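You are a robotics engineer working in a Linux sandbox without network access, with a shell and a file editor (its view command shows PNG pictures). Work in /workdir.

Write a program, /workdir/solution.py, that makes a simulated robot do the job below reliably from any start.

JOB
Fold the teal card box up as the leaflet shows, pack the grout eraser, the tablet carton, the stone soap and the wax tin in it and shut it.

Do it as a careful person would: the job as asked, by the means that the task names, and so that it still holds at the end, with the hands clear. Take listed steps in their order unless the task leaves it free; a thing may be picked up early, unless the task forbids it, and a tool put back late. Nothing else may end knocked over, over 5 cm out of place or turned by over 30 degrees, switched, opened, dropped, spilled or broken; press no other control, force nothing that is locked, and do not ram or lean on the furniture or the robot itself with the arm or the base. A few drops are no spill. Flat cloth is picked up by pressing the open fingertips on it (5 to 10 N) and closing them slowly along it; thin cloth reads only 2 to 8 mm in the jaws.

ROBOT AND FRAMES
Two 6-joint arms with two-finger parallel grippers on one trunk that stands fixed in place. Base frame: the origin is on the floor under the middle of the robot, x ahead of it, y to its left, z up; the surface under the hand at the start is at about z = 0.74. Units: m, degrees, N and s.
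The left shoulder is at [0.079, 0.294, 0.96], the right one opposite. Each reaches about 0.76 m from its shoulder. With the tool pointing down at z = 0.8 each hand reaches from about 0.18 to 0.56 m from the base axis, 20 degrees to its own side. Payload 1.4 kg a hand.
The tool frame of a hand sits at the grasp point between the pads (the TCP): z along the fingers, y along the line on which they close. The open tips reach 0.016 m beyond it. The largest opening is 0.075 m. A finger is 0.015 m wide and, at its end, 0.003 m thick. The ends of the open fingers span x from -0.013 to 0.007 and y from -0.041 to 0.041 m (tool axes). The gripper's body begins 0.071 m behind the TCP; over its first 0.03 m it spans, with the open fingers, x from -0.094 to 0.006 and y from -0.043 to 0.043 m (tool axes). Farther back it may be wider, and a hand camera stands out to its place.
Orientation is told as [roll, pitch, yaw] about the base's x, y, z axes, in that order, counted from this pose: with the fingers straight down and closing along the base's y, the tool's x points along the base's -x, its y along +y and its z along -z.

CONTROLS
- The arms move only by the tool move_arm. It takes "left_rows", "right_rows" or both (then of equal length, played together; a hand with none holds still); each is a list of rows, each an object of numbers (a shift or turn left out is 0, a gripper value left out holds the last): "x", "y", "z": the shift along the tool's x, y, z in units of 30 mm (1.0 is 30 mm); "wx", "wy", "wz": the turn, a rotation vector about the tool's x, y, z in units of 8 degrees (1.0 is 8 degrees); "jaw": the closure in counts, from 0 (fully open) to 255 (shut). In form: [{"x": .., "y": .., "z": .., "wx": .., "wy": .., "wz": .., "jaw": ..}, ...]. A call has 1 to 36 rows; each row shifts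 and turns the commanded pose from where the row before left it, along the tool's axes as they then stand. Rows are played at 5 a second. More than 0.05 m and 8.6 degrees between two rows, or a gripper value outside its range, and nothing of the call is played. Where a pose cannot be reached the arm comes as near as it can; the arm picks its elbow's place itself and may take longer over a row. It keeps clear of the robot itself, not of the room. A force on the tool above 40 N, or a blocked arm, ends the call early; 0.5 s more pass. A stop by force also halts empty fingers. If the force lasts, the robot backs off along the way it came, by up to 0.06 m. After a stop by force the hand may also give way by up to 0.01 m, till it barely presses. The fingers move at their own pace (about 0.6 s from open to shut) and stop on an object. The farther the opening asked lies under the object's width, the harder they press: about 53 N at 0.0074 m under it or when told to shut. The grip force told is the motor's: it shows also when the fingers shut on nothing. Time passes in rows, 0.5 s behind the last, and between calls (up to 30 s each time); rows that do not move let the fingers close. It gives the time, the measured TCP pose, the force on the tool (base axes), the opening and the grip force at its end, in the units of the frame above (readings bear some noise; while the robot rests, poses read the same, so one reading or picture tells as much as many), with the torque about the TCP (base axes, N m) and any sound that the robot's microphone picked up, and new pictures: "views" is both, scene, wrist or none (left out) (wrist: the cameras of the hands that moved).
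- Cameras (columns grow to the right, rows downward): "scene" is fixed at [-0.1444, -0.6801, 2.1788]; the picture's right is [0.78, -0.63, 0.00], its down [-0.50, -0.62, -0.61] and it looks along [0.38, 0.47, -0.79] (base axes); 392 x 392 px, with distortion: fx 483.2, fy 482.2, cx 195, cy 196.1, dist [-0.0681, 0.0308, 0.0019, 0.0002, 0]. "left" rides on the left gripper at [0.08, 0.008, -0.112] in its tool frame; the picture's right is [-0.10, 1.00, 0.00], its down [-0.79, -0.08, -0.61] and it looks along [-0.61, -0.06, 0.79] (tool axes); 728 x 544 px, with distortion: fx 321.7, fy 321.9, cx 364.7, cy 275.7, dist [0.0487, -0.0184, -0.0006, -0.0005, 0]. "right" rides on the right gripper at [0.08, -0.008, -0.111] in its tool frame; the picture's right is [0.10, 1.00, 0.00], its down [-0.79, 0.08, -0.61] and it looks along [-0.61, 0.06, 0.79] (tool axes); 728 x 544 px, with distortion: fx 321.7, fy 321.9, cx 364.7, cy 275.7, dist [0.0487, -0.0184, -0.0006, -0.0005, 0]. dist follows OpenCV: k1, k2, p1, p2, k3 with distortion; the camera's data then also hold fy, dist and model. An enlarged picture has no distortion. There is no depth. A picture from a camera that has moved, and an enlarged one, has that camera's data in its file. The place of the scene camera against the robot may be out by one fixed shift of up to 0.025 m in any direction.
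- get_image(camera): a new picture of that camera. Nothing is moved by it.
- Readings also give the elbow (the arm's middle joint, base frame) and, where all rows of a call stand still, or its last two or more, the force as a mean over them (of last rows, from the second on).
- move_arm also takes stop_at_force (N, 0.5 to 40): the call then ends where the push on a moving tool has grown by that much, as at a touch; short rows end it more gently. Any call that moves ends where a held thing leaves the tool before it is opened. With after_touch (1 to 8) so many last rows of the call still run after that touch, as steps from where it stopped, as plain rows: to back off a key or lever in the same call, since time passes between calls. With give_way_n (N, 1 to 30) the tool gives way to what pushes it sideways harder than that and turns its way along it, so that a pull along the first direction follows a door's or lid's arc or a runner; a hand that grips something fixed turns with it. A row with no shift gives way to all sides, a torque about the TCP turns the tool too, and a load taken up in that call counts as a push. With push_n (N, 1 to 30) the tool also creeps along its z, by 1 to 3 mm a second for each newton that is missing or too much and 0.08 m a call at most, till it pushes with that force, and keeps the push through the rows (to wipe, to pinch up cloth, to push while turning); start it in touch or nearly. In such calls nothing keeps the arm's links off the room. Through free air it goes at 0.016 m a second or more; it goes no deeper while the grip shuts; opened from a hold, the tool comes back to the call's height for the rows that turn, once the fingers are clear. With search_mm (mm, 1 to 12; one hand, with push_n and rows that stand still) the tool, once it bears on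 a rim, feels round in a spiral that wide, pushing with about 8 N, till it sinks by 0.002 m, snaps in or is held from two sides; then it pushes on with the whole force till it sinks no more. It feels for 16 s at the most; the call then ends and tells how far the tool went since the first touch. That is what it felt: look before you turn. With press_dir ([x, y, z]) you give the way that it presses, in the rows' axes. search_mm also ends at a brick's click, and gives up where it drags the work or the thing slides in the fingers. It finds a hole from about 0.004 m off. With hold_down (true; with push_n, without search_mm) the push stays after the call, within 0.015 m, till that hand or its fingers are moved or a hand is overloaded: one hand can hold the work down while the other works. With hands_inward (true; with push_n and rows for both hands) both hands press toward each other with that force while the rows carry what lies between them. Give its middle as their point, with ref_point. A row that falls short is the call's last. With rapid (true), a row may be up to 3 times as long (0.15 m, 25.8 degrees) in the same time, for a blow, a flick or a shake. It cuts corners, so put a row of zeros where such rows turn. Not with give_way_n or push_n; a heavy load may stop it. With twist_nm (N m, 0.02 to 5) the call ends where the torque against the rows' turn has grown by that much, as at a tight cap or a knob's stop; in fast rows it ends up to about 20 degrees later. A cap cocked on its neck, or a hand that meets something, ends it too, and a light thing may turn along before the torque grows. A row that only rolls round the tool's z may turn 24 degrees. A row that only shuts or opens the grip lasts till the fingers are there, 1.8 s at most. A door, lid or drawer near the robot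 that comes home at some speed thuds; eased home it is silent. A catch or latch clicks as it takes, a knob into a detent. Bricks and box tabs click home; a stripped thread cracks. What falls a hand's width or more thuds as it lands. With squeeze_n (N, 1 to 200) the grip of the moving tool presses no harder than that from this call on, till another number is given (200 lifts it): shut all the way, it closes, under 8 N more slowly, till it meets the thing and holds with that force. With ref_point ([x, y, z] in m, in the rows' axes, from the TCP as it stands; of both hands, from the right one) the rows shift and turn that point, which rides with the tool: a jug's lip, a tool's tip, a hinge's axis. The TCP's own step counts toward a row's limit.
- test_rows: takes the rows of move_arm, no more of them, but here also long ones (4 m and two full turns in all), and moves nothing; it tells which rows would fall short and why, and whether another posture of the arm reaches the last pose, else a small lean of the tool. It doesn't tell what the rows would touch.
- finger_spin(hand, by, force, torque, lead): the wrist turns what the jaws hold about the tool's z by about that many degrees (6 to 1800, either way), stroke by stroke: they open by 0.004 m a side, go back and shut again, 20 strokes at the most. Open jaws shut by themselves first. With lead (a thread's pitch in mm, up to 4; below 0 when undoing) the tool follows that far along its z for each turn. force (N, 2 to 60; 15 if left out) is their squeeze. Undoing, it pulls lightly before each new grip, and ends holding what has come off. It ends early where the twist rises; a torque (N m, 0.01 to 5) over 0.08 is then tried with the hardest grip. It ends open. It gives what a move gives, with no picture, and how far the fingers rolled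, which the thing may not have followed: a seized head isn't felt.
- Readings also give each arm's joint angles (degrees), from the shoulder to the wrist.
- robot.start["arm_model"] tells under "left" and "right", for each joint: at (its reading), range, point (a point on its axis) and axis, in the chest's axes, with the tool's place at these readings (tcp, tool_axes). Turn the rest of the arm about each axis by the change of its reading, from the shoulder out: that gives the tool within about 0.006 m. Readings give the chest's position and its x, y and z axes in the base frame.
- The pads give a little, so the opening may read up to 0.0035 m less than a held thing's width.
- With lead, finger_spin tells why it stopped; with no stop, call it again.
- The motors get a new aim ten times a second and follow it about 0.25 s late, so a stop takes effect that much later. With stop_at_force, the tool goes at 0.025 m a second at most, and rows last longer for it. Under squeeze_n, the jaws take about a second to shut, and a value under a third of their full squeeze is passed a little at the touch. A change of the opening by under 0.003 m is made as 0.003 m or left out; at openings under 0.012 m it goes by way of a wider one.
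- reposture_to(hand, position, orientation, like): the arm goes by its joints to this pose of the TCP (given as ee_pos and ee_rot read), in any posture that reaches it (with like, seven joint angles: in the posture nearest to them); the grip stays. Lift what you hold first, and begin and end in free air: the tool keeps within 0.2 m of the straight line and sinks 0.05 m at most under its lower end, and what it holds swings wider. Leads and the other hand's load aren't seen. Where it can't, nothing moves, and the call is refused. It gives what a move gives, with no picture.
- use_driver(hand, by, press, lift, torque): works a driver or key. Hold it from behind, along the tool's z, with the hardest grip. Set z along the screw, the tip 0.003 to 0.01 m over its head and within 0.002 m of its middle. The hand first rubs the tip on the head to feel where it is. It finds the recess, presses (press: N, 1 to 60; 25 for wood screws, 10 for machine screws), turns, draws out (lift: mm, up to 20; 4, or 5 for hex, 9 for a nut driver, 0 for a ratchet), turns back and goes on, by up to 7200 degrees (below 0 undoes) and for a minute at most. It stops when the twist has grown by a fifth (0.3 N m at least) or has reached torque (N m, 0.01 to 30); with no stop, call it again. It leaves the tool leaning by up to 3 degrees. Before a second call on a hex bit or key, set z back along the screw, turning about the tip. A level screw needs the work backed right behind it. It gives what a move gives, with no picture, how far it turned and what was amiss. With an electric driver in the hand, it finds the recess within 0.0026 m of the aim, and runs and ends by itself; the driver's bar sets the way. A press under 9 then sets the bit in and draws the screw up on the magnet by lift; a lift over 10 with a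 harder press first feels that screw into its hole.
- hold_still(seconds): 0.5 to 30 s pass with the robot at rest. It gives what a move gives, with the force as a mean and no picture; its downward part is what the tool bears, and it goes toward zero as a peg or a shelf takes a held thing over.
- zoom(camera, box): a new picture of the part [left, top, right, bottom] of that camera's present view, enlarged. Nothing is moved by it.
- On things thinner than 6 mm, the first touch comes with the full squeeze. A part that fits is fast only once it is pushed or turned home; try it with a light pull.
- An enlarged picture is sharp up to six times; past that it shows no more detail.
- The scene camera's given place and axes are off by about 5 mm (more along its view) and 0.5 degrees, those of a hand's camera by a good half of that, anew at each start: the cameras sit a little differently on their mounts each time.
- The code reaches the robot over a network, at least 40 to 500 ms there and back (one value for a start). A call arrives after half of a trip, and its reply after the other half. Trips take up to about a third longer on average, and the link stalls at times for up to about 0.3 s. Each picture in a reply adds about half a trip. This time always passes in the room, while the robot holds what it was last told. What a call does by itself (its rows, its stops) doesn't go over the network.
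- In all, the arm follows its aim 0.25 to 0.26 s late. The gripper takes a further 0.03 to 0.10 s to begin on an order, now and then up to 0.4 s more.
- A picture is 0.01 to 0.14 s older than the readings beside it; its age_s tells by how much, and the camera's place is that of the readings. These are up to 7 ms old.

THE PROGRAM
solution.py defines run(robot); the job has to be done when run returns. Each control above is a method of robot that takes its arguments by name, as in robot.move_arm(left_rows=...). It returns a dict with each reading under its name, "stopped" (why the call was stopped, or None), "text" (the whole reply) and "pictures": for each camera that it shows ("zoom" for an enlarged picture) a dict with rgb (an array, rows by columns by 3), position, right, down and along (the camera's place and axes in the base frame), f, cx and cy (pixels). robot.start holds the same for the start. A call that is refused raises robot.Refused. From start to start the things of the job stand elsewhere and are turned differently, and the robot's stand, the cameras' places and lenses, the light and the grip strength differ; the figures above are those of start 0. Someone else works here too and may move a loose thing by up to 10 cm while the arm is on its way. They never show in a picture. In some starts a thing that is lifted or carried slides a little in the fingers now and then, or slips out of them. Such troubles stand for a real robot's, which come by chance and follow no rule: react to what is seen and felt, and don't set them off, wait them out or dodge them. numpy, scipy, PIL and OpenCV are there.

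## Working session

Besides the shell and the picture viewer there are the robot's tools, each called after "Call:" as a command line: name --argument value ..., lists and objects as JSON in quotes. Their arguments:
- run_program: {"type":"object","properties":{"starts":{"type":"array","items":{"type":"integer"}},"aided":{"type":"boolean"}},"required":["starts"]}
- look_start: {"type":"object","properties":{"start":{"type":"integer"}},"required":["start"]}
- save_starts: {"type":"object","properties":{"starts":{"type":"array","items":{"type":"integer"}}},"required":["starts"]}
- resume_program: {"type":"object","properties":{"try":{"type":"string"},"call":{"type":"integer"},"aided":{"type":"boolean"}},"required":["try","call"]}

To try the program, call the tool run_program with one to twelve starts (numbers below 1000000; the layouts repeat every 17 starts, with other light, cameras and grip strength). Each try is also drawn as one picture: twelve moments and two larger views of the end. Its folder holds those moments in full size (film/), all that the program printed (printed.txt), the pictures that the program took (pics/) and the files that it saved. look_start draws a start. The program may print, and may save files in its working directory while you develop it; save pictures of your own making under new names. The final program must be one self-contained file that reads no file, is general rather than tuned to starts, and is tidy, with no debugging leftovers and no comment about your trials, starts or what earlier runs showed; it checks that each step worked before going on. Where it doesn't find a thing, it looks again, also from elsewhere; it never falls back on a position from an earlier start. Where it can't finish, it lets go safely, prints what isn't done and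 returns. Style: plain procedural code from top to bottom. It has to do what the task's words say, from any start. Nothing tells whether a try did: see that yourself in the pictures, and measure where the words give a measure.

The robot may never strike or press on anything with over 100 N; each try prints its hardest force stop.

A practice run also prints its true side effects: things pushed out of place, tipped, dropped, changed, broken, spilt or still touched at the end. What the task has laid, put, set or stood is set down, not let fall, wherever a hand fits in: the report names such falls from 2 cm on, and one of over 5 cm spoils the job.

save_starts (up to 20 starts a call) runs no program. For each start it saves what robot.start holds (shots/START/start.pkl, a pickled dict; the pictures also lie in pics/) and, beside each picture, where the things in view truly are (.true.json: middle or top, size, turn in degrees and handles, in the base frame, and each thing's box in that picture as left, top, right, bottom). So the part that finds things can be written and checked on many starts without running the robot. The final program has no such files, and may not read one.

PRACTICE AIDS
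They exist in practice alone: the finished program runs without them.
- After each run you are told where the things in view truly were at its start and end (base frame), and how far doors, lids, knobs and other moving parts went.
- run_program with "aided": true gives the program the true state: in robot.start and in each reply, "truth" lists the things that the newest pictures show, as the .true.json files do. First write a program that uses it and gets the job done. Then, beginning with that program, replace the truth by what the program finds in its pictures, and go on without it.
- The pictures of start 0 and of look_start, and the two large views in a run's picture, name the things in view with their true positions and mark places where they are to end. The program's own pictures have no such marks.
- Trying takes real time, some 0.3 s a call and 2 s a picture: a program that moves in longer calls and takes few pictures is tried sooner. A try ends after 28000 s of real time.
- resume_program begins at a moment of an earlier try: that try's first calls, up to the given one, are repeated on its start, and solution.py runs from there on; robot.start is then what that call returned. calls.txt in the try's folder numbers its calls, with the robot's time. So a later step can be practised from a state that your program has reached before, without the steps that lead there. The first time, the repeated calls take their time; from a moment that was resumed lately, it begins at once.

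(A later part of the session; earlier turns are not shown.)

```bash
cd /workdir; wc -l src/*.py; cat src/a_core.py src/d_moves.py
```

```text
  339 src/a_core.py
  111 src/b_box.py
  326 src/c_vision.py
  175 src/d_moves.py
  174 src/d_view.py
  367 src/e_fold.py
  127 src/f_pack.py
  207 src/g_main.py
 1826 total
from contextlib import suppress
from itertools import islice, product
from types import SimpleNamespace

import cv2
import numpy as np
from scipy.ndimage import map_coordinates
from scipy.optimize import least_squares
from scipy.spatial.transform import Rotation

# Lengths are in mm, forces in N and angles in degrees; only joint angles are in radians.
HANDS = ("left", "right")
OTHER = {"left": "right", "right": "left"}
SIDE = {"left": 1, "right": -1}
X, Y, Z = np.eye(3)
TABLE = 740.0
TIP = np.array([-1.5, 0.0, 16.0])
STIFFNESS = np.array([75, 75, 80, 15, 11, 10]) * 1000.0
FRICTION_LAG = np.radians([0.15, 0.8, 0.7, 0.4, 0.4, 0.4])
FLEX = np.array([0, 0.9, 0.5, 7.5, 0, 0]) * 1e-6
BACKLASH = np.radians([0, 0, 0, 0.15, 0.25, 0.25])
USUAL_ERRORS = np.r_[np.zeros(13), -0.7, np.zeros(3)]
ERROR_SPREAD = np.r_[0.5, 0.4, 0.5, 2, 1.5, 2.5, [0.22] * 3, [2.7] * 3, 0.3, 0.25, 10, 5, 2]

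world = SimpleNamespace()


class Trouble(Exception):
    """A step that could not be brought off."""


# ---------------------------------------------------------------- geometry

def vec(*v):
    return np.array(v, float)


def unit(v):
    return np.asarray(v, float) / np.linalg.norm(v)


def turn(rotation_vector):
    return cv2.Rodrigues(np.radians(np.asarray(rotation_vector, float)))[0]


def turn_of(R):
    return np.degrees(Rotation.from_matrix(R).as_rotvec())


def pose(R=np.eye(3), p=(0, 0, 0)):
    T = np.eye(4)
    T[:3, :3], T[:3, 3] = R, p
    return T


def apply(T, points):
    return np.asarray(points, float) @ T[:3, :3].T + T[:3, 3]


def inverse(T):
    return pose(T[:3, :3].T, -T[:3, :3].T @ T[:3, 3])


def about(point, rotation_vector):
    R = turn(rotation_vector)
    return pose(R, point - R @ point)


def nudge(six):
    return pose(turn(six[:3]), six[3:])


def tool(z, x):
    """Tool axes with the fingers along z and the camera's side toward x."""
    z = unit(z)
    x = unit(np.asarray(x, float) - z * np.dot(z, x))
    return np.stack([x, np.cross(z, x), z], 1)


def leaning(toward, angle, x):
    """Tool axes that lean from straight down toward a direction, with the camera's side toward x."""
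    return tool(-Z * np.cos(np.radians(angle)) - unit(toward) * np.sin(np.radians(angle)), x)


def on_table(x, y, yaw):
    return pose(turn(yaw * Z), (x, y, TABLE))


def yaw_of(T):
    return np.degrees(np.arctan2(T[1, 0], T[0, 0]))


def heading(angle):
    return vec(np.cos(np.radians(angle)), np.sin(np.radians(angle)), 0)


# ---------------------------------------------------------------- arms

def make_arm(start, hand):
    model, used = start["arm_model"][hand], [0, 1, 3, 4, 5, 6]
    chest = pose(np.array(start["chest axes"]).T, np.array(start["chest position"]) * 1000)
    axes = np.array(model["axis"])[used] @ chest[:3, :3].T
    home = pose(Rotation.from_matrix(np.array(model["tool_axes"]).T).as_matrix(), np.array(model["tcp"]) * 1000)
    told = SimpleNamespace(zero=np.radians(model["at"])[used], limits=np.radians(model["range"])[used],
                           points=apply(chest, np.array(model["point"])[used] * 1000),
                           axes=axes / np.linalg.norm(axes, axis=1)[:, None], home=chest @ home)
    return SimpleNamespace(**vars(told), told=told, adrift=False)


def set_errors(arm, errors):
    """Make the arm's true chain from the told one: joint offsets, the camera's seat, the base's tilt and shift."""
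    told = arm.told
    base = pose(p=errors[14:]) @ about(told.points[0], (*errors[12:14], 0))
    arm.zero, arm.camera = told.zero - np.radians(errors[:6]), arm.seat @ nudge(errors[6:12])
    arm.points, arm.axes, arm.home = apply(base, told.points), told.axes @ base[:3, :3].T, base @ told.home


def chain(arm, q):
    """The tool's pose, and a point on each joint's axis with its direction."""
    R, t, points, axes = np.eye(3), np.zeros(3), np.empty((6, 3)), np.empty((6, 3))
    for i in range(6):
        points[i], axes[i] = R @ arm.points[i] + t, R @ arm.axes[i]
        R = R @ cv2.Rodrigues(arm.axes[i] * (q[i] - arm.zero[i]))[0]
        t = points[i] - R @ arm.points[i]
    return pose(R, t) @ arm.home, points, axes


def cross(a, b):
    return a[..., [1, 2, 0]] * b[..., [2, 0, 1]] - a[..., [2, 0, 1]] * b[..., [1, 2, 0]]


def solve_joints(arm, goal, q, rounds=40, margin=0.0):
    """Joint angles that bring the tool nearest to goal, and the miss that is left."""
    for _ in range(rounds):
        T, points, axes = chain(arm, q)
        miss = np.r_[goal[:3, 3] - T[:3, 3], 200 * cv2.Rodrigues(goal[:3, :3] @ T[:3, :3].T)[0].ravel()]
        if abs(miss).max() < 0.02:
            break
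        J = np.hstack([cross(axes, T[:3, 3] - points), 200 * axes]).T
        step = np.linalg.solve(J.T @ J + 10 * np.eye(6), J.T @ miss)
        q = np.clip(q + step * min(1, 0.4 / abs(step).max()), arm.limits[:, 0] + margin, arm.limits[:, 1] - margin)
    return q, np.linalg.norm(miss)


def sag(arm, q):
    """How far the links hang beyond the motors' readings under their own weight."""
    T, points, axes = chain(arm, q)
    torque = np.zeros(6)
    for mass, centre, last in ((0.9, points[1:3].mean(0), 1), (1.2, points[2:4].mean(0), 2),
                               (0.4, points[4], 3), (0.7, apply(T, (-40, 0, -130)), 5)):
        torque[:last + 1] += (cross(axes, centre - points) @ (-9.81 * mass * Z))[:last + 1]
    return FLEX * torque + BACKLASH * np.tanh(torque / 100)


def read_pose(hand):
    R = Rotation.from_euler("xyz", world.reply[hand + "_ee_rot"], degrees=True).as_matrix() @ np.diag([-1, 1, -1])
    return pose(R, np.array(world.reply[hand + "_ee_pos"]) * 1000)


def read_joints(hand):
    rough = np.radians(world.reply[hand + "_joint angles"])[[0, 1, 3, 4, 5, 6]]
    return solve_joints(world.arms[hand].told, read_pose(hand), rough, 3)[0]


def true_joints(hand):
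    arm, q = world.arms[hand], read_joints(hand)
    return q + sag(arm, q)


def tool_pose(hand):
    return chain(world.arms[hand], true_joints(hand))[0]


def rebase(hand):
    """Take up planning from where the arm now rests."""
    arm = world.arms[hand]
    arm.command, arm.q, arm.trim = read_pose(hand), true_joints(hand), np.zeros(6)
    arm.push, arm.lag = np.zeros(6), np.zeros(6)


def begin(robot):
    world.robot, world.reply, world.rehearsal, world.clicks, world.cramped = robot, robot.start, 0, 0, False
    world.box, world.folds, world.live = on_table(420, 100, 0), dict.fromkeys(PANELS, 0.0), []
    world.goods, world.tray, world.tray_home, world.obstacles = {}, None, None, np.zeros((0, 3))
    world.arms = {hand: make_arm(robot.start, hand) for hand in HANDS}
    for hand, arm in world.arms.items():
        arm.seat = inverse(read_pose(hand)) @ camera_pose(robot.start["pictures"][hand])
        set_errors(arm, USUAL_ERRORS)
        rebase(hand)


def call(control, **arguments):
    """Use one of the robot's controls and take in its reply."""
    try:
        world.reply = world.reply | getattr(world.robot, control)(**arguments)
    except world.robot.Refused as refusal:
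        world.reply = world.reply | {"stopped": str(refusal), "text": "", "pictures": {}}
    if "out of reach" in world.reply["text"]:
        world.reply["stopped"] = "out of reach"
    if "heard" in world.reply["text"]:
        world.clicks += world.reply["text"].split("heard")[1].split("\n")[0].count("click")


# ---------------------------------------------------------------- motion

def way(p, R, force=(0, 0, 0), at=TIP, jaw=None, step=20, rows=1, moment=(0, 0, 0)):
    """A waypoint in the box's frame: the tool's point `at` goes to p and pushes there with `force`."""
    return SimpleNamespace(p=np.asarray(p, float), R=R, force=np.asarray(force, float), at=np.asarray(at, float),
                           jaw=jaw, step=step, rows=rows, moment=np.asarray(moment, float))


def placed(frame, ways):
    """Waypoints given in another frame."""
    R = frame[:3, :3]
    return [way(apply(frame, w.p), R @ w.R, R @ w.force, w.at, w.jaw, w.step, w.rows, R @ w.moment) for w in ways]


def trace(hand, ways, box):
    """Joint angles, joint loads and jaw orders, row by row, for straight runs through the waypoints."""
    arm = world.arms[hand]
    q, push, samples = arm.q, arm.push, []
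    for w in ways:
        T, before = chain(arm, q)[0], push
        p0, p1, spin = apply(T, w.at), apply(box, w.p), turn_of(box[:3, :3] @ w.R @ T[:3, :3].T)
        n = int(np.ceil(max(w.rows, np.linalg.norm(p1 - p0) / w.step, np.linalg.norm(spin) / 7)))
        for s in np.arange(1, n + 1) / n:
            R, p = turn(spin * s) @ T[:3, :3], p0 + (p1 - p0) * s
            q, miss = solve_joints(arm, pose(R, p - R @ w.at), q, 12)
            if miss > 8 or world.rehearsal and not easy(hand, q):
                raise Trouble(f"the {hand} hand can't reach")
            _, points, axes = chain(arm, q)
            push = before * (1 - s) + s * (cross(axes, p - points) @ box[:3, :3] @ w.force + axes @ box[:3, :3] @ w.moment)
            samples.append((q, push, w.jaw))
    return samples


def commands(hand, samples, reach, swing):
    """Rows that lead the soft joints through the samples, ahead by their friction and load."""
    arm, rows = world.arms[hand], []
    for q, push, jaw in samples:
        arm.lag = np.clip(arm.lag + (q - arm.q) / np.radians(0.15), -1, 1)
        arm.trim = arm.trim * np.exp(-abs(q - arm.q) / np.radians(4))
        arm.q, arm.push = q, push
        aim = q - sag(arm, q) + push / STIFFNESS + arm.lag * FRICTION_LAG + arm.trim
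        goal = chain(arm.told, np.clip(aim, *arm.limits.T))[0]
        change = inverse(arm.command) @ goal
        shift, spin = change[:3, 3], turn_of(change[:3, :3])
        n = int(np.ceil(max(1, np.linalg.norm(shift) / reach, np.linalg.norm(spin) / swing)))
        group = []
        for i in range(n):
            values = np.r_[turn(-spin * i / n) @ shift / n / 30, spin / n / 8]
            group.append(dict(zip(("x", "y", "z", "wx", "wy", "wz"), map(float, values))))
        if jaw is not None:
            group[0]["jaw"] = float(np.clip(255 * (1 - jaw / 75), 0, 255))
        rows.append(group)
        arm.command = goal
    return rows


def play(samples, **options):
    """Play the hands' samples together; returns why they were stopped, if they were."""
    if world.rehearsal:
        for hand, run in samples.items():
            world.arms[hand].q, world.arms[hand].push, _ = run[-1]
        return None
    limits = (140, 24) if options.get("rapid") else (48, 8.3)
    groups = {hand: commands(hand, s, *limits) for hand, s in samples.items()}
    rows = {hand: [] for hand in groups}
    for i in range(max(map(len, groups.values()))):
        for hand in groups:
            rows[hand] += groups[hand][i] if i < len(groups[hand]) else []
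        longest = max(map(len, rows.values()))
        for hand in groups:
            rows[hand] += [{"x": 0.0}] * (longest - len(rows[hand]))
    for i in range(0, longest, 36):
        call("move_arm", **{hand + "_rows": r[i:i + 36] for hand, r in rows.items()}, **options)
        if world.reply["stopped"]:
            reset = "now the measured one" in world.reply["text"]
            for hand in HANDS if reset else rows:
                rebase(hand)
                world.arms[hand].adrift = not reset
            break
    return world.reply["stopped"]


def move(hand, ways, may_slip=False, **options):
    """Lead a hand through waypoints; where a panel may slip between the fingers, both hands push on after that stop."""
    other = world.arms[OTHER[hand]]
    pinning = [(other.q, other.push, None)] * 2
    stopped = play({hand: trace(hand, ways, world.box)}, **options)
    if may_slip and stopped and "left the tool" in stopped:
        stopped = play({hand: trace(hand, ways[-1:], world.box), OTHER[hand]: pinning}, **options)
    if stopped:
        raise Trouble(stopped)


    stopped = play({"left": trace("left", left, world.box), "right": trace("right", right, world.box)})
    if stopped:
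        raise Trouble(stopped)


def wait(seconds):
    if not world.rehearsal:
        call("hold_still", seconds=seconds)


def settle(hand, within=1.2, at=TIP):
    """Work off what friction has left of the last move; only in free air."""
    arm = world.arms[hand]
    for _ in range(0 if world.rehearsal else 4):
        q = true_joints(hand)
        if np.linalg.norm(apply(chain(arm, q)[0], at) - apply(chain(arm, arm.q)[0], at)) < within:
            return
        short = arm.q - q
        matters = abs(short) > np.radians([0.05, 0.08, 0.08, 0.15, 0.15, 0.3])
        onward = matters & (short * arm.lag > 0)
        arm.trim = np.where(onward, arm.trim + 0.6 * short, np.where(matters, 0, arm.trim))
        arm.lag = np.where(matters & ~onward, np.sign(short), arm.lag)
        play({hand: [(arm.q, arm.push, None)] * 2})


def joint_run(start, goal, pace=14):
    """A straight run in joint space, row by row."""
    n = int(np.ceil(max(1, (np.degrees(abs(goal - start)) * (1.6, 1.6, 1.3, 1, 1, 0.7)).max() / pace)))
    return np.linspace(start, goal, n + 1)[1:]


def in_box(hand, at=TIP):
    """Where a point of the tool is, and the tool's axes, in the box's frame."""
    T = inverse(world.box) @ tool_pose(hand)
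    return apply(T, at), T[:3, :3]


def finger(sign, opening=75.0):
    """The inner edge of one fingertip, in the tool's frame."""
    return TIP + sign * opening / 2 * Y


# ---------------------------------------------------------------- getting about

HULL = np.array([(x, y, z) for z, xs, ys in ((16, (0,), (-40, 0, 40)), (-20, (-38, 4), (-45, 0, 45)),
                                             (-60, (-95, -45, 6), (-55, 0, 55)), (-105, (55, 105), (-24, 24)),
                                             (-150, (-75, -15), (-30, 30))) for x in xs for y in ys], float)
SOLID = HULL * np.where(HULL[:, 2:] > -30, (1, 0.2, 1), 1)


def joints_for(hand, w, box=None, q=None, margin=1):
    """Joint angles for a waypoint, or None if it is out of reach."""
    arm, box = world.arms[hand], world.box if box is None else box
    R = box[:3, :3] @ w.R
    q, miss = solve_joints(arm, pose(R, apply(box, w.p) - R @ w.at), arm.zero if q is None else q, 30, np.radians(margin))
    return q if miss < 1 else None


def body_gap(hand, q):
    """How far the fingers, the gripper's motor, its corners and the camera stay ahead of the robot's own body."""
    parts = apply(chain(world.arms[hand], q)[0], [(0, 0, 0), (-44, 0, -125), (-94, 43, -85), (-94, -43, -85), (85, 0, -115)])
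    return (parts[:, 0] - (232, 212, 180, 180, 195) + (0, 0, 25, 25, 45) * (parts[:, 2] > 935)).min()


def easy(hand, q, margin=None):
    """Whether a posture keeps a margin from the joints' ends, the robot's body and the things not being worked on."""
    arm, margin = world.arms[hand], margin or world.rehearsal
    low, high = np.degrees(arm.limits.T)
    low[2] = 18
    if (np.degrees(q) < low + margin).any() or (np.degrees(q) > high - margin).any():
        return False
    gaps = apply(chain(arm, q)[0], SOLID)[:, None] - world.obstacles
    clash = world.rehearsal and ((np.hypot(gaps[..., 0], gaps[..., 1]) < 17 + 2 * margin) & (gaps[..., 2] < 8)).any()
    return body_gap(hand, q) > 2 * margin and not clash


def rehearse(step, *arguments, margin=2, box=None):
    """Whether a step can be done in easy postures; it is tried on the model alone."""
    kept = world.arms, world.box, world.folds, world.obstacles, world.rehearsal
    world.folds = dict(world.folds)
    world.arms = {hand: SimpleNamespace(**vars(arm)) for hand, arm in world.arms.items()}
    world.box, world.rehearsal = world.box if box is None else box, max(margin, world.rehearsal)
    try:
        step(*arguments)
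        return True
    except Trouble:
        return False
    finally:
        world.arms, world.box, world.folds, world.obstacles, world.rehearsal = kept


def choose(step, options):
    """Do a step with the first of the options that is within reach."""
    for option in options:
        if rehearse(step, *option):
            return step(*option)
    raise Trouble("no posture reaches")


def headroom(hand, qs):
    """How far the hand stays above the table and all that is on it, at each of these joint angles."""
    hull = np.array([apply(chain(world.arms[hand], q)[0], HULL) for q in qs])
    things = np.vstack([apply(world.box, box_points(world.folds)), world.obstacles])
    near = np.linalg.norm(hull[:, :, None, :2] - things[:, :2], axis=-1) < 30
    return (hull[..., 2] - np.where(near, things[:, 2], TABLE).max(-1)).min(-1)


def shifted(hand, q, by):
    arm = world.arms[hand]
    return solve_joints(arm, pose(p=by) @ chain(arm, q)[0], q, margin=0.03)[0]


def route(hand, goal):
    """Samples of a run to these joint angles that passes over everything."""
    start, best = world.arms[hand].q, None
    for by in (0 * Z, 40 * Z, 80 * Z, 80 * Z + 40 * X, 140 * Z, 140 * Z + 40 * X, 200 * Z):
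        ends = [shifted(hand, q, by) for q in (start, goal)]
        crossing = np.linspace(*ends, 12)
        room = min(headroom(hand, crossing).min(), 15 + min(body_gap(hand, q) for q in crossing))
        if best is None or room > best[0]:
            best = room, [start, *ends, goal] if by.any() else [start, goal]
        if room > 15:
            break
    return best[1]


def astray(hand):
    arm = world.arms[hand]
    return not world.rehearsal and (arm.adrift or np.linalg.norm((read_pose(hand) - arm.command)[:3, 3]) > 22)


def take_stock(hand):
    """Make an arm's aim known again by sending it to the pose that it reads; only in free air."""
    position, orientation, like = ([*map(float, world.reply[hand + name])] for name in ("_ee_pos", "_ee_rot", "_joint angles"))
    call("reposture_to", hand=hand, position=position, orientation=orientation, like=like)
    rebase(hand)
    world.arms[hand].adrift = bool(world.reply["stopped"])


def travel(goals, jaw=None):
    """Bring hands through free air to the given joint angles; an arm whose aim has slipped is sent again, slowly."""
    for again in (False, True):
        samples = {}
        for hand, goal in goals.items():
            stops = [world.arms[hand].q, goal] if world.rehearsal else route(hand, goal)
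            samples[hand] = [(q, np.zeros(6), jaw) for a, b in zip(stops, stops[1:]) for q in joint_run(a, b)]
            samples[hand].append(samples[hand][-1])
        stopped = play(samples, rapid=not again)
        if stopped and (again or stopped != "out of reach"):
            raise Trouble(stopped)
        if any(map(astray, goals)):
            wait(1)
        goals = {hand: goal for hand, goal in goals.items() if stopped or astray(hand)}
        if again or not goals:
            return
        for hand in goals:
            take_stock(hand)


def approach(hand, w):
    goal = joints_for(hand, w)
    if goal is None:
        raise Trouble(f"the {hand} hand can't reach")
    travel({hand: goal}, w.jaw)


def parking(hand):
    arm = world.arms[hand]
    return solve_joints(arm, pose(tool(-Z, -X), (300, SIDE[hand] * 430, 980)), arm.zero)[0]


def park(*hands):
    goals = {hand: parking(hand) for hand in hands if abs(world.arms[hand].q - parking(hand)).max() > 0.1}
    if goals and not world.rehearsal:
        travel(goals)


def aimed(hand, at=TIP):
    """Where a point of the tool was last sent, and the tool's axes, in the box's frame."""
    arm = world.arms[hand]
    T = inverse(world.box) @ chain(arm, arm.q)[0]
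    return apply(T, at), T[:3, :3]


def shoulderward(hand, frame=np.eye(4)):
    """The level direction to the hand's shoulder from a frame's origin, in that frame."""
    T = world.box @ frame
    return T[:3, :3].T @ unit((world.arms[hand].points[0] - T[:3, 3]) * (1, 1, 0))


def touch_down(spot, R, press):
    """Ways that set the fingertips down gently and then press."""
    return [way(spot + 12 * Z, R), way(spot - 2 * Z, R, step=7), way(spot, R, -press * Z, rows=3)]


def hold_down(hand, spot, R, press=13):
    """Pin the box to the table with the shut fingertips."""
    park(OTHER[hand])
    approach(hand, way((*spot[:2], 90), R, jaw=0))
    move(hand, touch_down(spot, R, press))


def insist(hand, w, direction, within=5, limit=20):
    """Push ever harder in a direction till the tool gets to the waypoint; gives the force that it took."""
    force = w.force @ direction
    for _ in range(4):
        move(hand, [way(w.p, w.R, w.force + (force - w.force @ direction) * direction, w.at, w.jaw, rows=2)], may_slip=True)
        short = (w.p - in_box(hand, w.at)[0]) @ direction
        if world.rehearsal or short < within or force >= limit:
            break
        force = min(force + 0.4 * short, limit)
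    return force


def lift_off(hand, height=90):
    p, R = aimed(hand)
    move(hand, [way(p, R, rows=2), way((*p[:2], height), R, step=35)])
```

```bash
cd /workdir; cat src/e_fold.py
```

```text
# ---------------------------------------------------------------- shifting the box

SIDES_PLACE = (365, 315, -86)
EARS_PLACE = (400, 250, -10)
WINGS_PLACE = (305, 300, -90)
MAIN_PLACE = (358, 132, -1)
SIDE_TOP = 147
EAR_IN = 82
POSTURES = list(product((8, 18, -5, 28), (0, 50, -50, 85, -85)))


def lies_free(box, gap=22):
    """Whether the box, lying so, keeps clear of the other things on the table."""
    gaps = apply(box, box_points(world.folds))[:, None] - world.obstacles
    return not ((np.hypot(gaps[..., 0], gaps[..., 1]) < gap) & (gaps[..., 2] < 10)).any()


def drag(spots, press, pull, lean, spin):
    """Set the left fingertips down on the first of these spots and lead them through the others."""
    home = shoulderward("left", pose(p=spots[0]))
    R = leaning(home, lean, turn(spin * Z) @ home)
    approach("left", way(spots[0] + 45 * Z, R, jaw=0))
    move("left", touch_down(spots[0], R, press)
         + [way(b, R, pull * unit(b - a) - press * Z, step=16) for a, b in zip(spots, spots[1:])]
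         + [way(spots[-1], R, rows=2), way(spots[-1] + 45 * Z, R)])


def slide_blank(goal):
    """One step toward the goal: drag the flat blank by its floor, or shove it round by a front ear."""
    pivot, swing = vec(0, 140, 0), np.clip(goal[2] - yaw_of(world.box), -40, 40)
    swing *= abs(swing) > 7
    angles = np.linspace(0, swing * 1.15 + 4 * np.sign(swing), 7)
    arc = [apply(about(pivot, a * Z), (-np.sign(swing) * 139, -85, 0)) for a in angles]
    shoves = [(arc, 3, 2, *posture) for posture in POSTURES]
    for aside in (0, 35, 70, 105):
        landing = on_table(goal[0] + 10 * (swing != 0), goal[1] - 40 * (swing > 0) + aside, yaw_of(world.box) + swing)
        stages = [landing @ about(pivot, -swing * share * Z) for share in (0, 0.5, 1)]
        if all(lies_free(stage) for stage in stages):
            break
    shift = (inverse(world.box) @ stages[-1])[:3, 3] * (1, 1, 0)
    if swing and np.linalg.norm(shift) < 45 - aside / 4 and rehearse(choose, drag, shoves):
        choose(drag, shoves)
        world.box = world.box @ about(pivot, swing * Z)
        return
    spots = [shoulderward("left") * (40, 28, 0) * k + CARD * Z for k in (1, 0, -1)]
    spots.sort(key=lambda spot: abs(np.linalg.norm(apply(world.box, spot + shift / 2)[:2] - (60, 300)) - 370))
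    choose(drag, [([spot, spot + shift + 12 * unit(shift)], 10, 5, *posture) for posture in POSTURES for spot in spots])
    world.box = world.box @ pose(p=shift)


def side_grip(name, y=0, pitch=0, camera=-Y, height=14):
    """A grip from above on a standing side."""
    frame, angle = crease_frame(name), world.folds[name]
    R = astride(angle, np.sign(frame[:3, 1] @ camera), pitch)
    return placed(frame, [way(along(angle) * height + y * frame[1, :3], R)])[0]


def take(hand, grip, opening=36):
    approach(hand, way(grip.p - 60 * grip.R[:, 2], grip.R, jaw=opening))
    move(hand, [way(grip.p, grip.R, step=15), way(grip.p, grip.R, jaw=0, rows=3)])


def carry(hand, grip, tilt=np.eye(4), press=0):
    """Bring the gripped box to where world.box says, tilted or pressed down."""
    move(hand, placed(tilt, [way(grip.p, grip.R, -press * Z, step=16, rows=3)]))


def shift_box(place, share, name, camera, pitch):
    now, grip = vec(*world.box[:2, 3], yaw_of(world.box)), side_grip(name, 0, pitch, camera, 27)
    take("left", grip)
    stages = [inverse(world.box) @ on_table(*now + (place - now) * s) for s in np.linspace(0, share, 4)[1:]]
    move("left", [placed(stage, [way(grip.p, grip.R, step=16)])[0] for stage in stages])
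    if not world.rehearsal:
        world.goods = {name: world.box @ stages[-1] @ inverse(world.box) @ T if in_the_box(name) else T for name, T in world.goods.items()}
    world.box = world.box @ stages[-1]
    let_go("left")


def move_box(place):
    """Slide the box to a place by one of its sides, in stages if the wrist can't turn that far."""
    standing = [name for name in ("side-", "side+") if world.folds[name] > 60]
    park("right")
    if not standing:
        return slide_blank(place)
    choose(shift_box, product([place], (1, 0.6, 0.35), standing, (-Y, Y), (0, 12, 24)))


def let_go(hand, opening=36):
    p, R = aimed(hand)
    move(hand, [way(p, R), way(p, R, jaw=opening, rows=3), way(p - 65 * R[:, 2], R, step=25)])


# ---------------------------------------------------------------- folding

def astride(angle, side, pitch=0):
    """Tool axes in a crease's frame for fingers on both faces of a panel at this angle, the camera to one side."""
    return tool(-along(angle) * np.cos(np.radians(pitch)) - side * Y * np.sin(np.radians(pitch)), side * Y)


def pry(name, length=45, roll=40, press=22, back=22, squeeze=12, pace=5):
    """Start a flat panel: one fingertip pins the card behind the crease while the other lifts the panel's edge."""
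    hand, frame = "left", crease_frame(name)
    side = np.sign(shoulderward(hand, frame)[1])
    outer, opening = np.sign(astride(90, side)[0, 1]), min(length + back + 8, 75)
    edge, R = vec(length + 5, 0, -CARD / 2), astride(87.5, side)
    middle = edge + (-opening / 2, 0, CARD / 2)
    approach(hand, placed(frame, [way(middle + 35 * Z, R, jaw=opening)])[0])
    move(hand, placed(frame, [way(middle + 6 * Z, R)]))
    settle(hand)
    move(hand, placed(frame, touch_down(middle, R, press * 0.7)[1:] + [way(middle, R, -press * 0.7 * Z, jaw=0, rows=2)]),
         squeeze_n=squeeze)
    width = opening - 8 if world.rehearsal else world.reply[hand + "_opening"] * 1000
    pinned = vec(length - width - 1.5, 0, CARD / 2)
    move(hand, placed(frame, [way(pinned, astride(90 + angle, side), -press * Z, finger(-outer, width))
                              for angle in np.arange(roll, -2, -pace)[::-1]]))
    move(hand, placed(frame, [way(pinned, astride(90 + roll, side), -6 * Z, finger(-outer), jaw=75, rows=2),
                              way(pinned + 45 * Z, astride(100, side), at=finger(-outer))]), squeeze_n=200)


def bend(name, top, dwell, offset, depth, pitch):
    """Take a panel between the fingers and bend it far past upright against the table, as card springs back."""
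    hand, now, flat = "left", crease_frame(name), crease_frame(name, {})
    side, angle = np.sign(shoulderward(hand, now)[1]), max(world.folds[name], 40)
    foot, R, outer = offset * side * Y, astride(angle, side, pitch), np.sign(astride(90, side)[0, 1])

    def held(angle, load=0):
        return way(foot + along(angle) * depth, astride(angle, side, pitch), -(2 + load / 110) * Z, moment=-load * Y)

    if world.folds[name] < 36:
        tip, length = finger(outer, 34), PANELS[name].length
        low = max(3 - now[2, 3] / 2, -10) + 0.25 * length * along(world.folds[name])[2]
        ways = [way(foot + (length + 17, 0, 40), R, at=tip, jaw=34), way(foot + (length + 13, 0, low), R, at=tip),
                way(foot + (length - 15, 0, low), R, at=tip, step=10), way(held(angle).p, R, jaw=10, rows=3)]
    else:
        ways = [way(foot + along(angle) * 75, R, jaw=36), way(held(angle).p, R, step=12)]
    ways = placed(now, ways + [way(held(angle).p, R, jaw=0, rows=2)])
    approach(hand, ways[0])
    angles = np.linspace(angle + 10, top, int((top - angle) / 6.5))
    move(hand, ways[1:] + placed(flat, [held(a, 2.5 * a) for a in angles]))
    wait(dwell)
    rest = 0.6 * top
    R = astride(rest, side, pitch)
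    move(hand, placed(flat, [held(a) for a in np.linspace(top, rest, 9)[1:]])
         + placed(now, [way(held(rest).p, R), way(held(rest).p, R, jaw=30, rows=2), way(foot + along(rest) * 80, R)]))
    world.folds[name] = rest


def bend_up(name, top, dwell, offset=0, depth=21):
    choose(bend, [(name, top, dwell, offset, depth, pitch) for pitch in (15, 25, 5)])


def raise_side(name):
    if world.folds[name] > 15:
        return bend_up(name, SIDE_TOP, 17)
    pry(name, roll=40 if world.folds[name] < 3 else 35)
    world.folds[name] = 20
    if world.rehearsal:
        raise_side(name)


def turn_ear(name, camera, top=153, dwell=17):
    """Take an ear from above and turn it far round its crease, as card springs back."""
    frame = crease_frame(name, {"side" + name[-1]: (world.folds["side" + name[-1]] + 90) / 2})
    up, start, rest = np.sign(frame[2, 1]) * Y, world.folds[name], 0.585 * top

    def held(angle, height=3, load=0, **more):
        return way(along(angle) * (34 + 4 * camera) + height * up, tool(-up, camera * along(angle)), -load / 100 * up,
                   moment=-load * Y, **more)

    approach("left", placed(frame, [held(start, 55, jaw=34)])[0])
    move("left", placed(frame, [held(start, step=14), held(start, jaw=0, rows=3)]
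                        + [held(a, load=3 * a) for a in np.arange(top, start, -6.9)[::-1]]))
    wait(dwell)
    move("left", placed(frame, [held(a) for a in np.linspace(top, rest, 10)[1:]]
                        + [held(rest), held(rest, jaw=24, rows=2), held(rest, 55)]))
    world.folds[name] = rest


def fold_ears(end):
    """The right hand pins the box at its front while the left folds the ears at one end in."""
    spot = vec(0, -148, CARD) if end == "front" else vec(0, -54, 42)
    hold_down("right", spot, leaning(-Y, 52, -X))
    for name in (end + " ear+", end + " ear-"):
        if world.folds[name] < EAR_IN:
            choose(turn_ear, [(name, -1), (name, 1)])
    park("left")
    lift_off("right")


def chain_way(y, z, lean, opening, force=(0, 0), **more):
    """The right hand's inner fingertip at a point of the front wall's path."""
    R = leaning(-Y, lean, -X)
    return way((10, y, z), R, (0, *force), finger(np.sign(R[1, 1]), opening), opening, **more)


def start_front():
    """The left hand tips the box up so that the right can get a finger under the front and bend it up."""
    grip, tilt = side_grip("side-", 15, -15), about(vec(0, 115, 0), -11 * X)
    take("left", grip)
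    carry("left", grip, tilt)
    approach("right", chain_way(-185, 45, 48, 0))
    move("right", [chain_way(-168, 22, 48, 0), chain_way(-138, 18, 48, 0)])
    carry("left", grip, press=12)
    move("right", [chain_way(-130, 45, 42, 0, (1.5, 2)), chain_way(-108, 70, 38, 0, (2.5, 2)),
                   chain_way(-78, 76, 34, 0, (4, 0))])
    wait(2)
    move("right", [chain_way(-125, 52, 40, 0), chain_way(-175, 60, 40, 0), chain_way(-185, 120, 30, 0, step=30)])
    world.folds.update(front=38, top=20, inner=5)
    park("right")
    carry("left", grip)
    let_go("left")


def stand_front():
    """Ways that push the front wall upright, with the right hand's inner fingertip on the inner wall."""
    front, top, inner = (world.folds[name] for name in ("front", "top", "inner"))

    def off(name, y, gap, front=front):
        return apply(panel_poses({"front": front, "top": top, "inner": inner})[name], (0, y, -gap))[1:]

    if front + top + inner > 130:
        spots = [off("front", -100, gap, a) + (38, 42) for a, gap in ((front, 20), ((front + 90) / 2, 0), (90, 0))]
        return [chain_way(spots[0][0] - 15, 130, 48, 56)] + [chain_way(*spot, 48, 56, (2 * i, 0)) for i, spot in enumerate(spots)]
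    y, z = np.minimum(off("inner", -162, 15), off("inner", -143, 13))
    lean = min(40, np.degrees(np.arcsin(min(1, (z - 14) / 52))))
    return ([chain_way(y - 20, 110, lean, 52), chain_way(y - 5, z, lean, 52)]
            + [chain_way(*off("inner", -143, 0, a), 40, 52, (2, 0)) for a in ((front + 88) / 2, 88)])


ROLL_OVER = [(-51, 75, 40, 52, (4, -2)), (-39, 64, 38, 52, (3, -5)), (-34, 49, 30, 52, (1, -7.5)),
             (-34, 32, 22, 46, (0.5, -9))]


def lock_front():
    """Push the front over the ears, roll its inner wall down and pinch it in."""
    hold_down("left", vec(0, 24, CARD), leaning(Y, 38, -X), 15)
    ways = stand_front()
    approach("right", ways[0])
    move("right", ways[1:] + [chain_way(*stop, rows=2) for stop in ROLL_OVER if stop[1] < ways[-1].p[2]])
    force = insist("right", chain_way(-36, 22, 12, 34, (1, -9)), -Z, 4, 17)
    force = insist("right", chain_way(-43, 15, 3, 25, (2, -force)), -Z, 4, 17)
    move("right", [chain_way(-50, 14, 0, 17, (2, -5), rows=2), chain_way(-63, 14, 0, 0, (1, -2), rows=3)], may_slip=True)
    move("right", [chain_way(-63, 14, 0, 0, (1, -4)), chain_way(-63, 10, 0, 0, (1, -18), rows=4)], may_slip=True, squeeze_n=10)
    p, R = in_box("right")
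    over = vec(p[0], p[1] + 1, 64)
    move("right", [way(p, R, -8 * Z, rows=2), way(p, R, -4 * Z, jaw=44, rows=3), way(over, R)], squeeze_n=200)
    move("right", [way(over, R, jaw=0, rows=2), way(over - 6 * Z, R)])
    settle("right")
    move("right", touch_down(over - 16 * Z, R, 17)[1:])
    wait(2)
    lift_off("right")
    park("right")
    lift_off("left")
    world.folds.update(front=90, top=90, inner=90)


def back_way(radius, slope, force=0, tilt=0):
    """The left hand's shut fingertips behind the lid, so far from the back wall's foot and at this slope."""
    out, foot = vec(0, *along(slope)[::2]), apply(tipped(tilt), PANELS["back"].point)
    return way(foot + radius * out, turn(22 * Z) @ leaning(Y, 48, -X), force * cross(X, out), jaw=0)


def tipped(angle):
    """The box tipped up about the foot of its front wall."""
    return about(PANELS["front"].point * Y, angle * X)


def raise_back():
    """The right hand tips the box up, the left gets under the hanging lid and then pushes the back wall upright."""
    grip, tilt = way((10, -63, 20), leaning(-Y, 0, -X)), 26
    park("left")
    take("right", grip, 42)
    carry("right", grip, tipped(tilt), 3)
    approach("left", back_way(255, 5, 0, tilt))
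    move("left", [back_way(*stop, tilt) for stop in ((215, 2, 0), (160, 12, 0), (158, 35, 0.5), (156, 52, 1), (140, 62, 1),
                                                     (100, 63, 1.5), (60, 58, 2))])
    for angle, force in ((tilt * 2 / 3, 3), (tilt / 3, 4), (0, 4)):
        together([back_way(58, 62 - angle / 4, force, angle)], placed(tipped(angle), [way(grip.p, grip.R, (angle / 3 - 12) * Z)]))
    move("left", [back_way(58, 77, 4.5), back_way(58, 92, 5.5)])
    move("left", [back_way(*stop) for stop in ((70, 70), (110, 62), (155, 56), (200, 40), (245, 36))])
    world.folds.update(back=35, lid=12)
    park("left")
    carry("right", grip)
    let_go("right", 42)


def lid_way(back, lid, push=0, press=0, reach=62, opening=42, rows=2):
    """The left hand's front fingertip on the lid, so far from its hinge; on a low lid both fingertips lie flat."""
    frame = crease_frame("lid", {"back": back}) @ pose(turn(-lid * Y))
    R, force = leaning(Y, min(180 - back - lid, 48), -X), vec(0, -push, -press)
    lever = frame[:3, 0] * (min(reach, 180 / max(press, 1)) - reach)
    return way(apply(frame, (reach, 0, -2)), R, force, finger(-np.sign(R[1, 1]), opening), opening, rows=rows,
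               moment=cross(lever, force))


def front_way(y, z, push=0, press=0, rows=1):
    return way((0, y, z), leaning(-Y, 50, -X), (0, push, -press), jaw=0, rows=rows)


def flap_way(lid, flap, push, lean=36, rows=2):
    """The right hand's shut fingertips on the flap, pushing against its spring."""
    T = panel_poses({"back": 91 - push / 2, "lid": lid, "flap": flap})["flap"]
    return way(apply(T, (0, 257, -2)), leaning(-Y, lean, -X), push * T[:3, 2], jaw=0, rows=rows)


def lower_lid():
    """The right hand stops the box while the left pushes the back upright and the lid over, so that the wings go in."""
    park("left")
    approach("right", front_way(-105, 75))
    move("right", [front_way(-85, 30), front_way(-70, 29, 2)])
    back, lid = world.folds["back"], world.folds["lid"]
    path = [lid_way(*stop) for stop in ((52, 12, 2, 0, 80, 0), (58, 12, 2.5, 0.5, 62, 0), (68, 14, 2.5, 1, 62, 20),
                                        (80, 18, 3, 1), (91, 23, 3, 1), (91, 40, 3, 2), (91, 54, 2.5, 3))
            if stop[0] + stop[1] > back + lid]
    start, off = lid_way(back - 6, lid, 0, 0, 100, 0), 45 * Y
    approach("left", way(start.p + off + (0, 10, 25), start.R, at=start.at, jaw=start.jaw))
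    move("left", [way(start.p + off, start.R, at=start.at), start] + path + [lid_way(90, 62, 2, 5, rows=3)])


def tuck_flap(lid):
    """The left holds the lid half shut, the right bends the flap in, and both bring it down behind the front wall."""
    move("right", [front_way(-105, 42), front_way(-105, 110), flap_way(lid - 3, 52, 0), flap_way(lid - 2, 70, 1.5),
                   flap_way(lid - 1, 85, 3)])
    move("left", [lid_way(90, 62, 4, 6)])
    force = insist("right", flap_way(lid, 130, 4), Y, 4, 8)
    together([lid_way(90, 78, 4, 7, rows=5)], [flap_way(lid + 16, 120, force, 48, 5)])
    together([lid_way(90, 85, 0, 9, rows=4)], [front_way(-75, 54, rows=4)])
    move("right", [front_way(-110, 100)])
    park("right")


def press_lid():
    """Press the lid level with both fingertips, and keep it so while its creases give."""
    move("left", [lid_way(89, 92, 0.5, 13, rows=4)])
    wait(12)
    lift_off("left", 120)
    world.folds.update(back=87, lid=90, flap=88)


def shut_lid(lid=63):
    lower_lid()
    tuck_flap(lid)
    press_lid()


def press_lid_again():
    start = lid_way(88, world.folds["lid"])
    approach("left", way(start.p + 50 * Z, start.R, at=start.at, jaw=start.jaw))
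    move("left", [start])
    press_lid()


def open_lid(spin):
    """The right hand pins the front wall while the left sweeps the lid back down to the table."""
    poses, R = panel_poses(world.folds), turn(spin * Z) @ leaning(Y, 0, -X)
    edge = apply(poses["flap"], (0, 271, 0))
    start = vec(0, edge[1] - 22, min(edge[2], apply(poses["lid"], (0, 234, 0))[2]) - 28)
    slope = np.degrees(np.arctan2(start[2], start[1] - 66.5))
    hold_down("right", vec(0, -54, 42), leaning(-Y, 52, -X))
    approach("left", way(start + 70 * Z, R, jaw=0))
    arc = [way(vec(0, 66.5, 4) + 128 * along(a)[[1, 0, 2]], R, step=14) for a in np.arange(0, slope - 8, 15)[::-1]]
    move("left", [way(start, R)] + arc + [way(arc[-1].p, R, -4 * Z, rows=2)])
    wait(3)
    move("left", [way(arc[-1].p + (0, -30, 50), R), way(arc[-1].p + (0, -70, 160), R)])
    world.folds.update(back=25, lid=20)
    park("left")
    lift_off("right")
```

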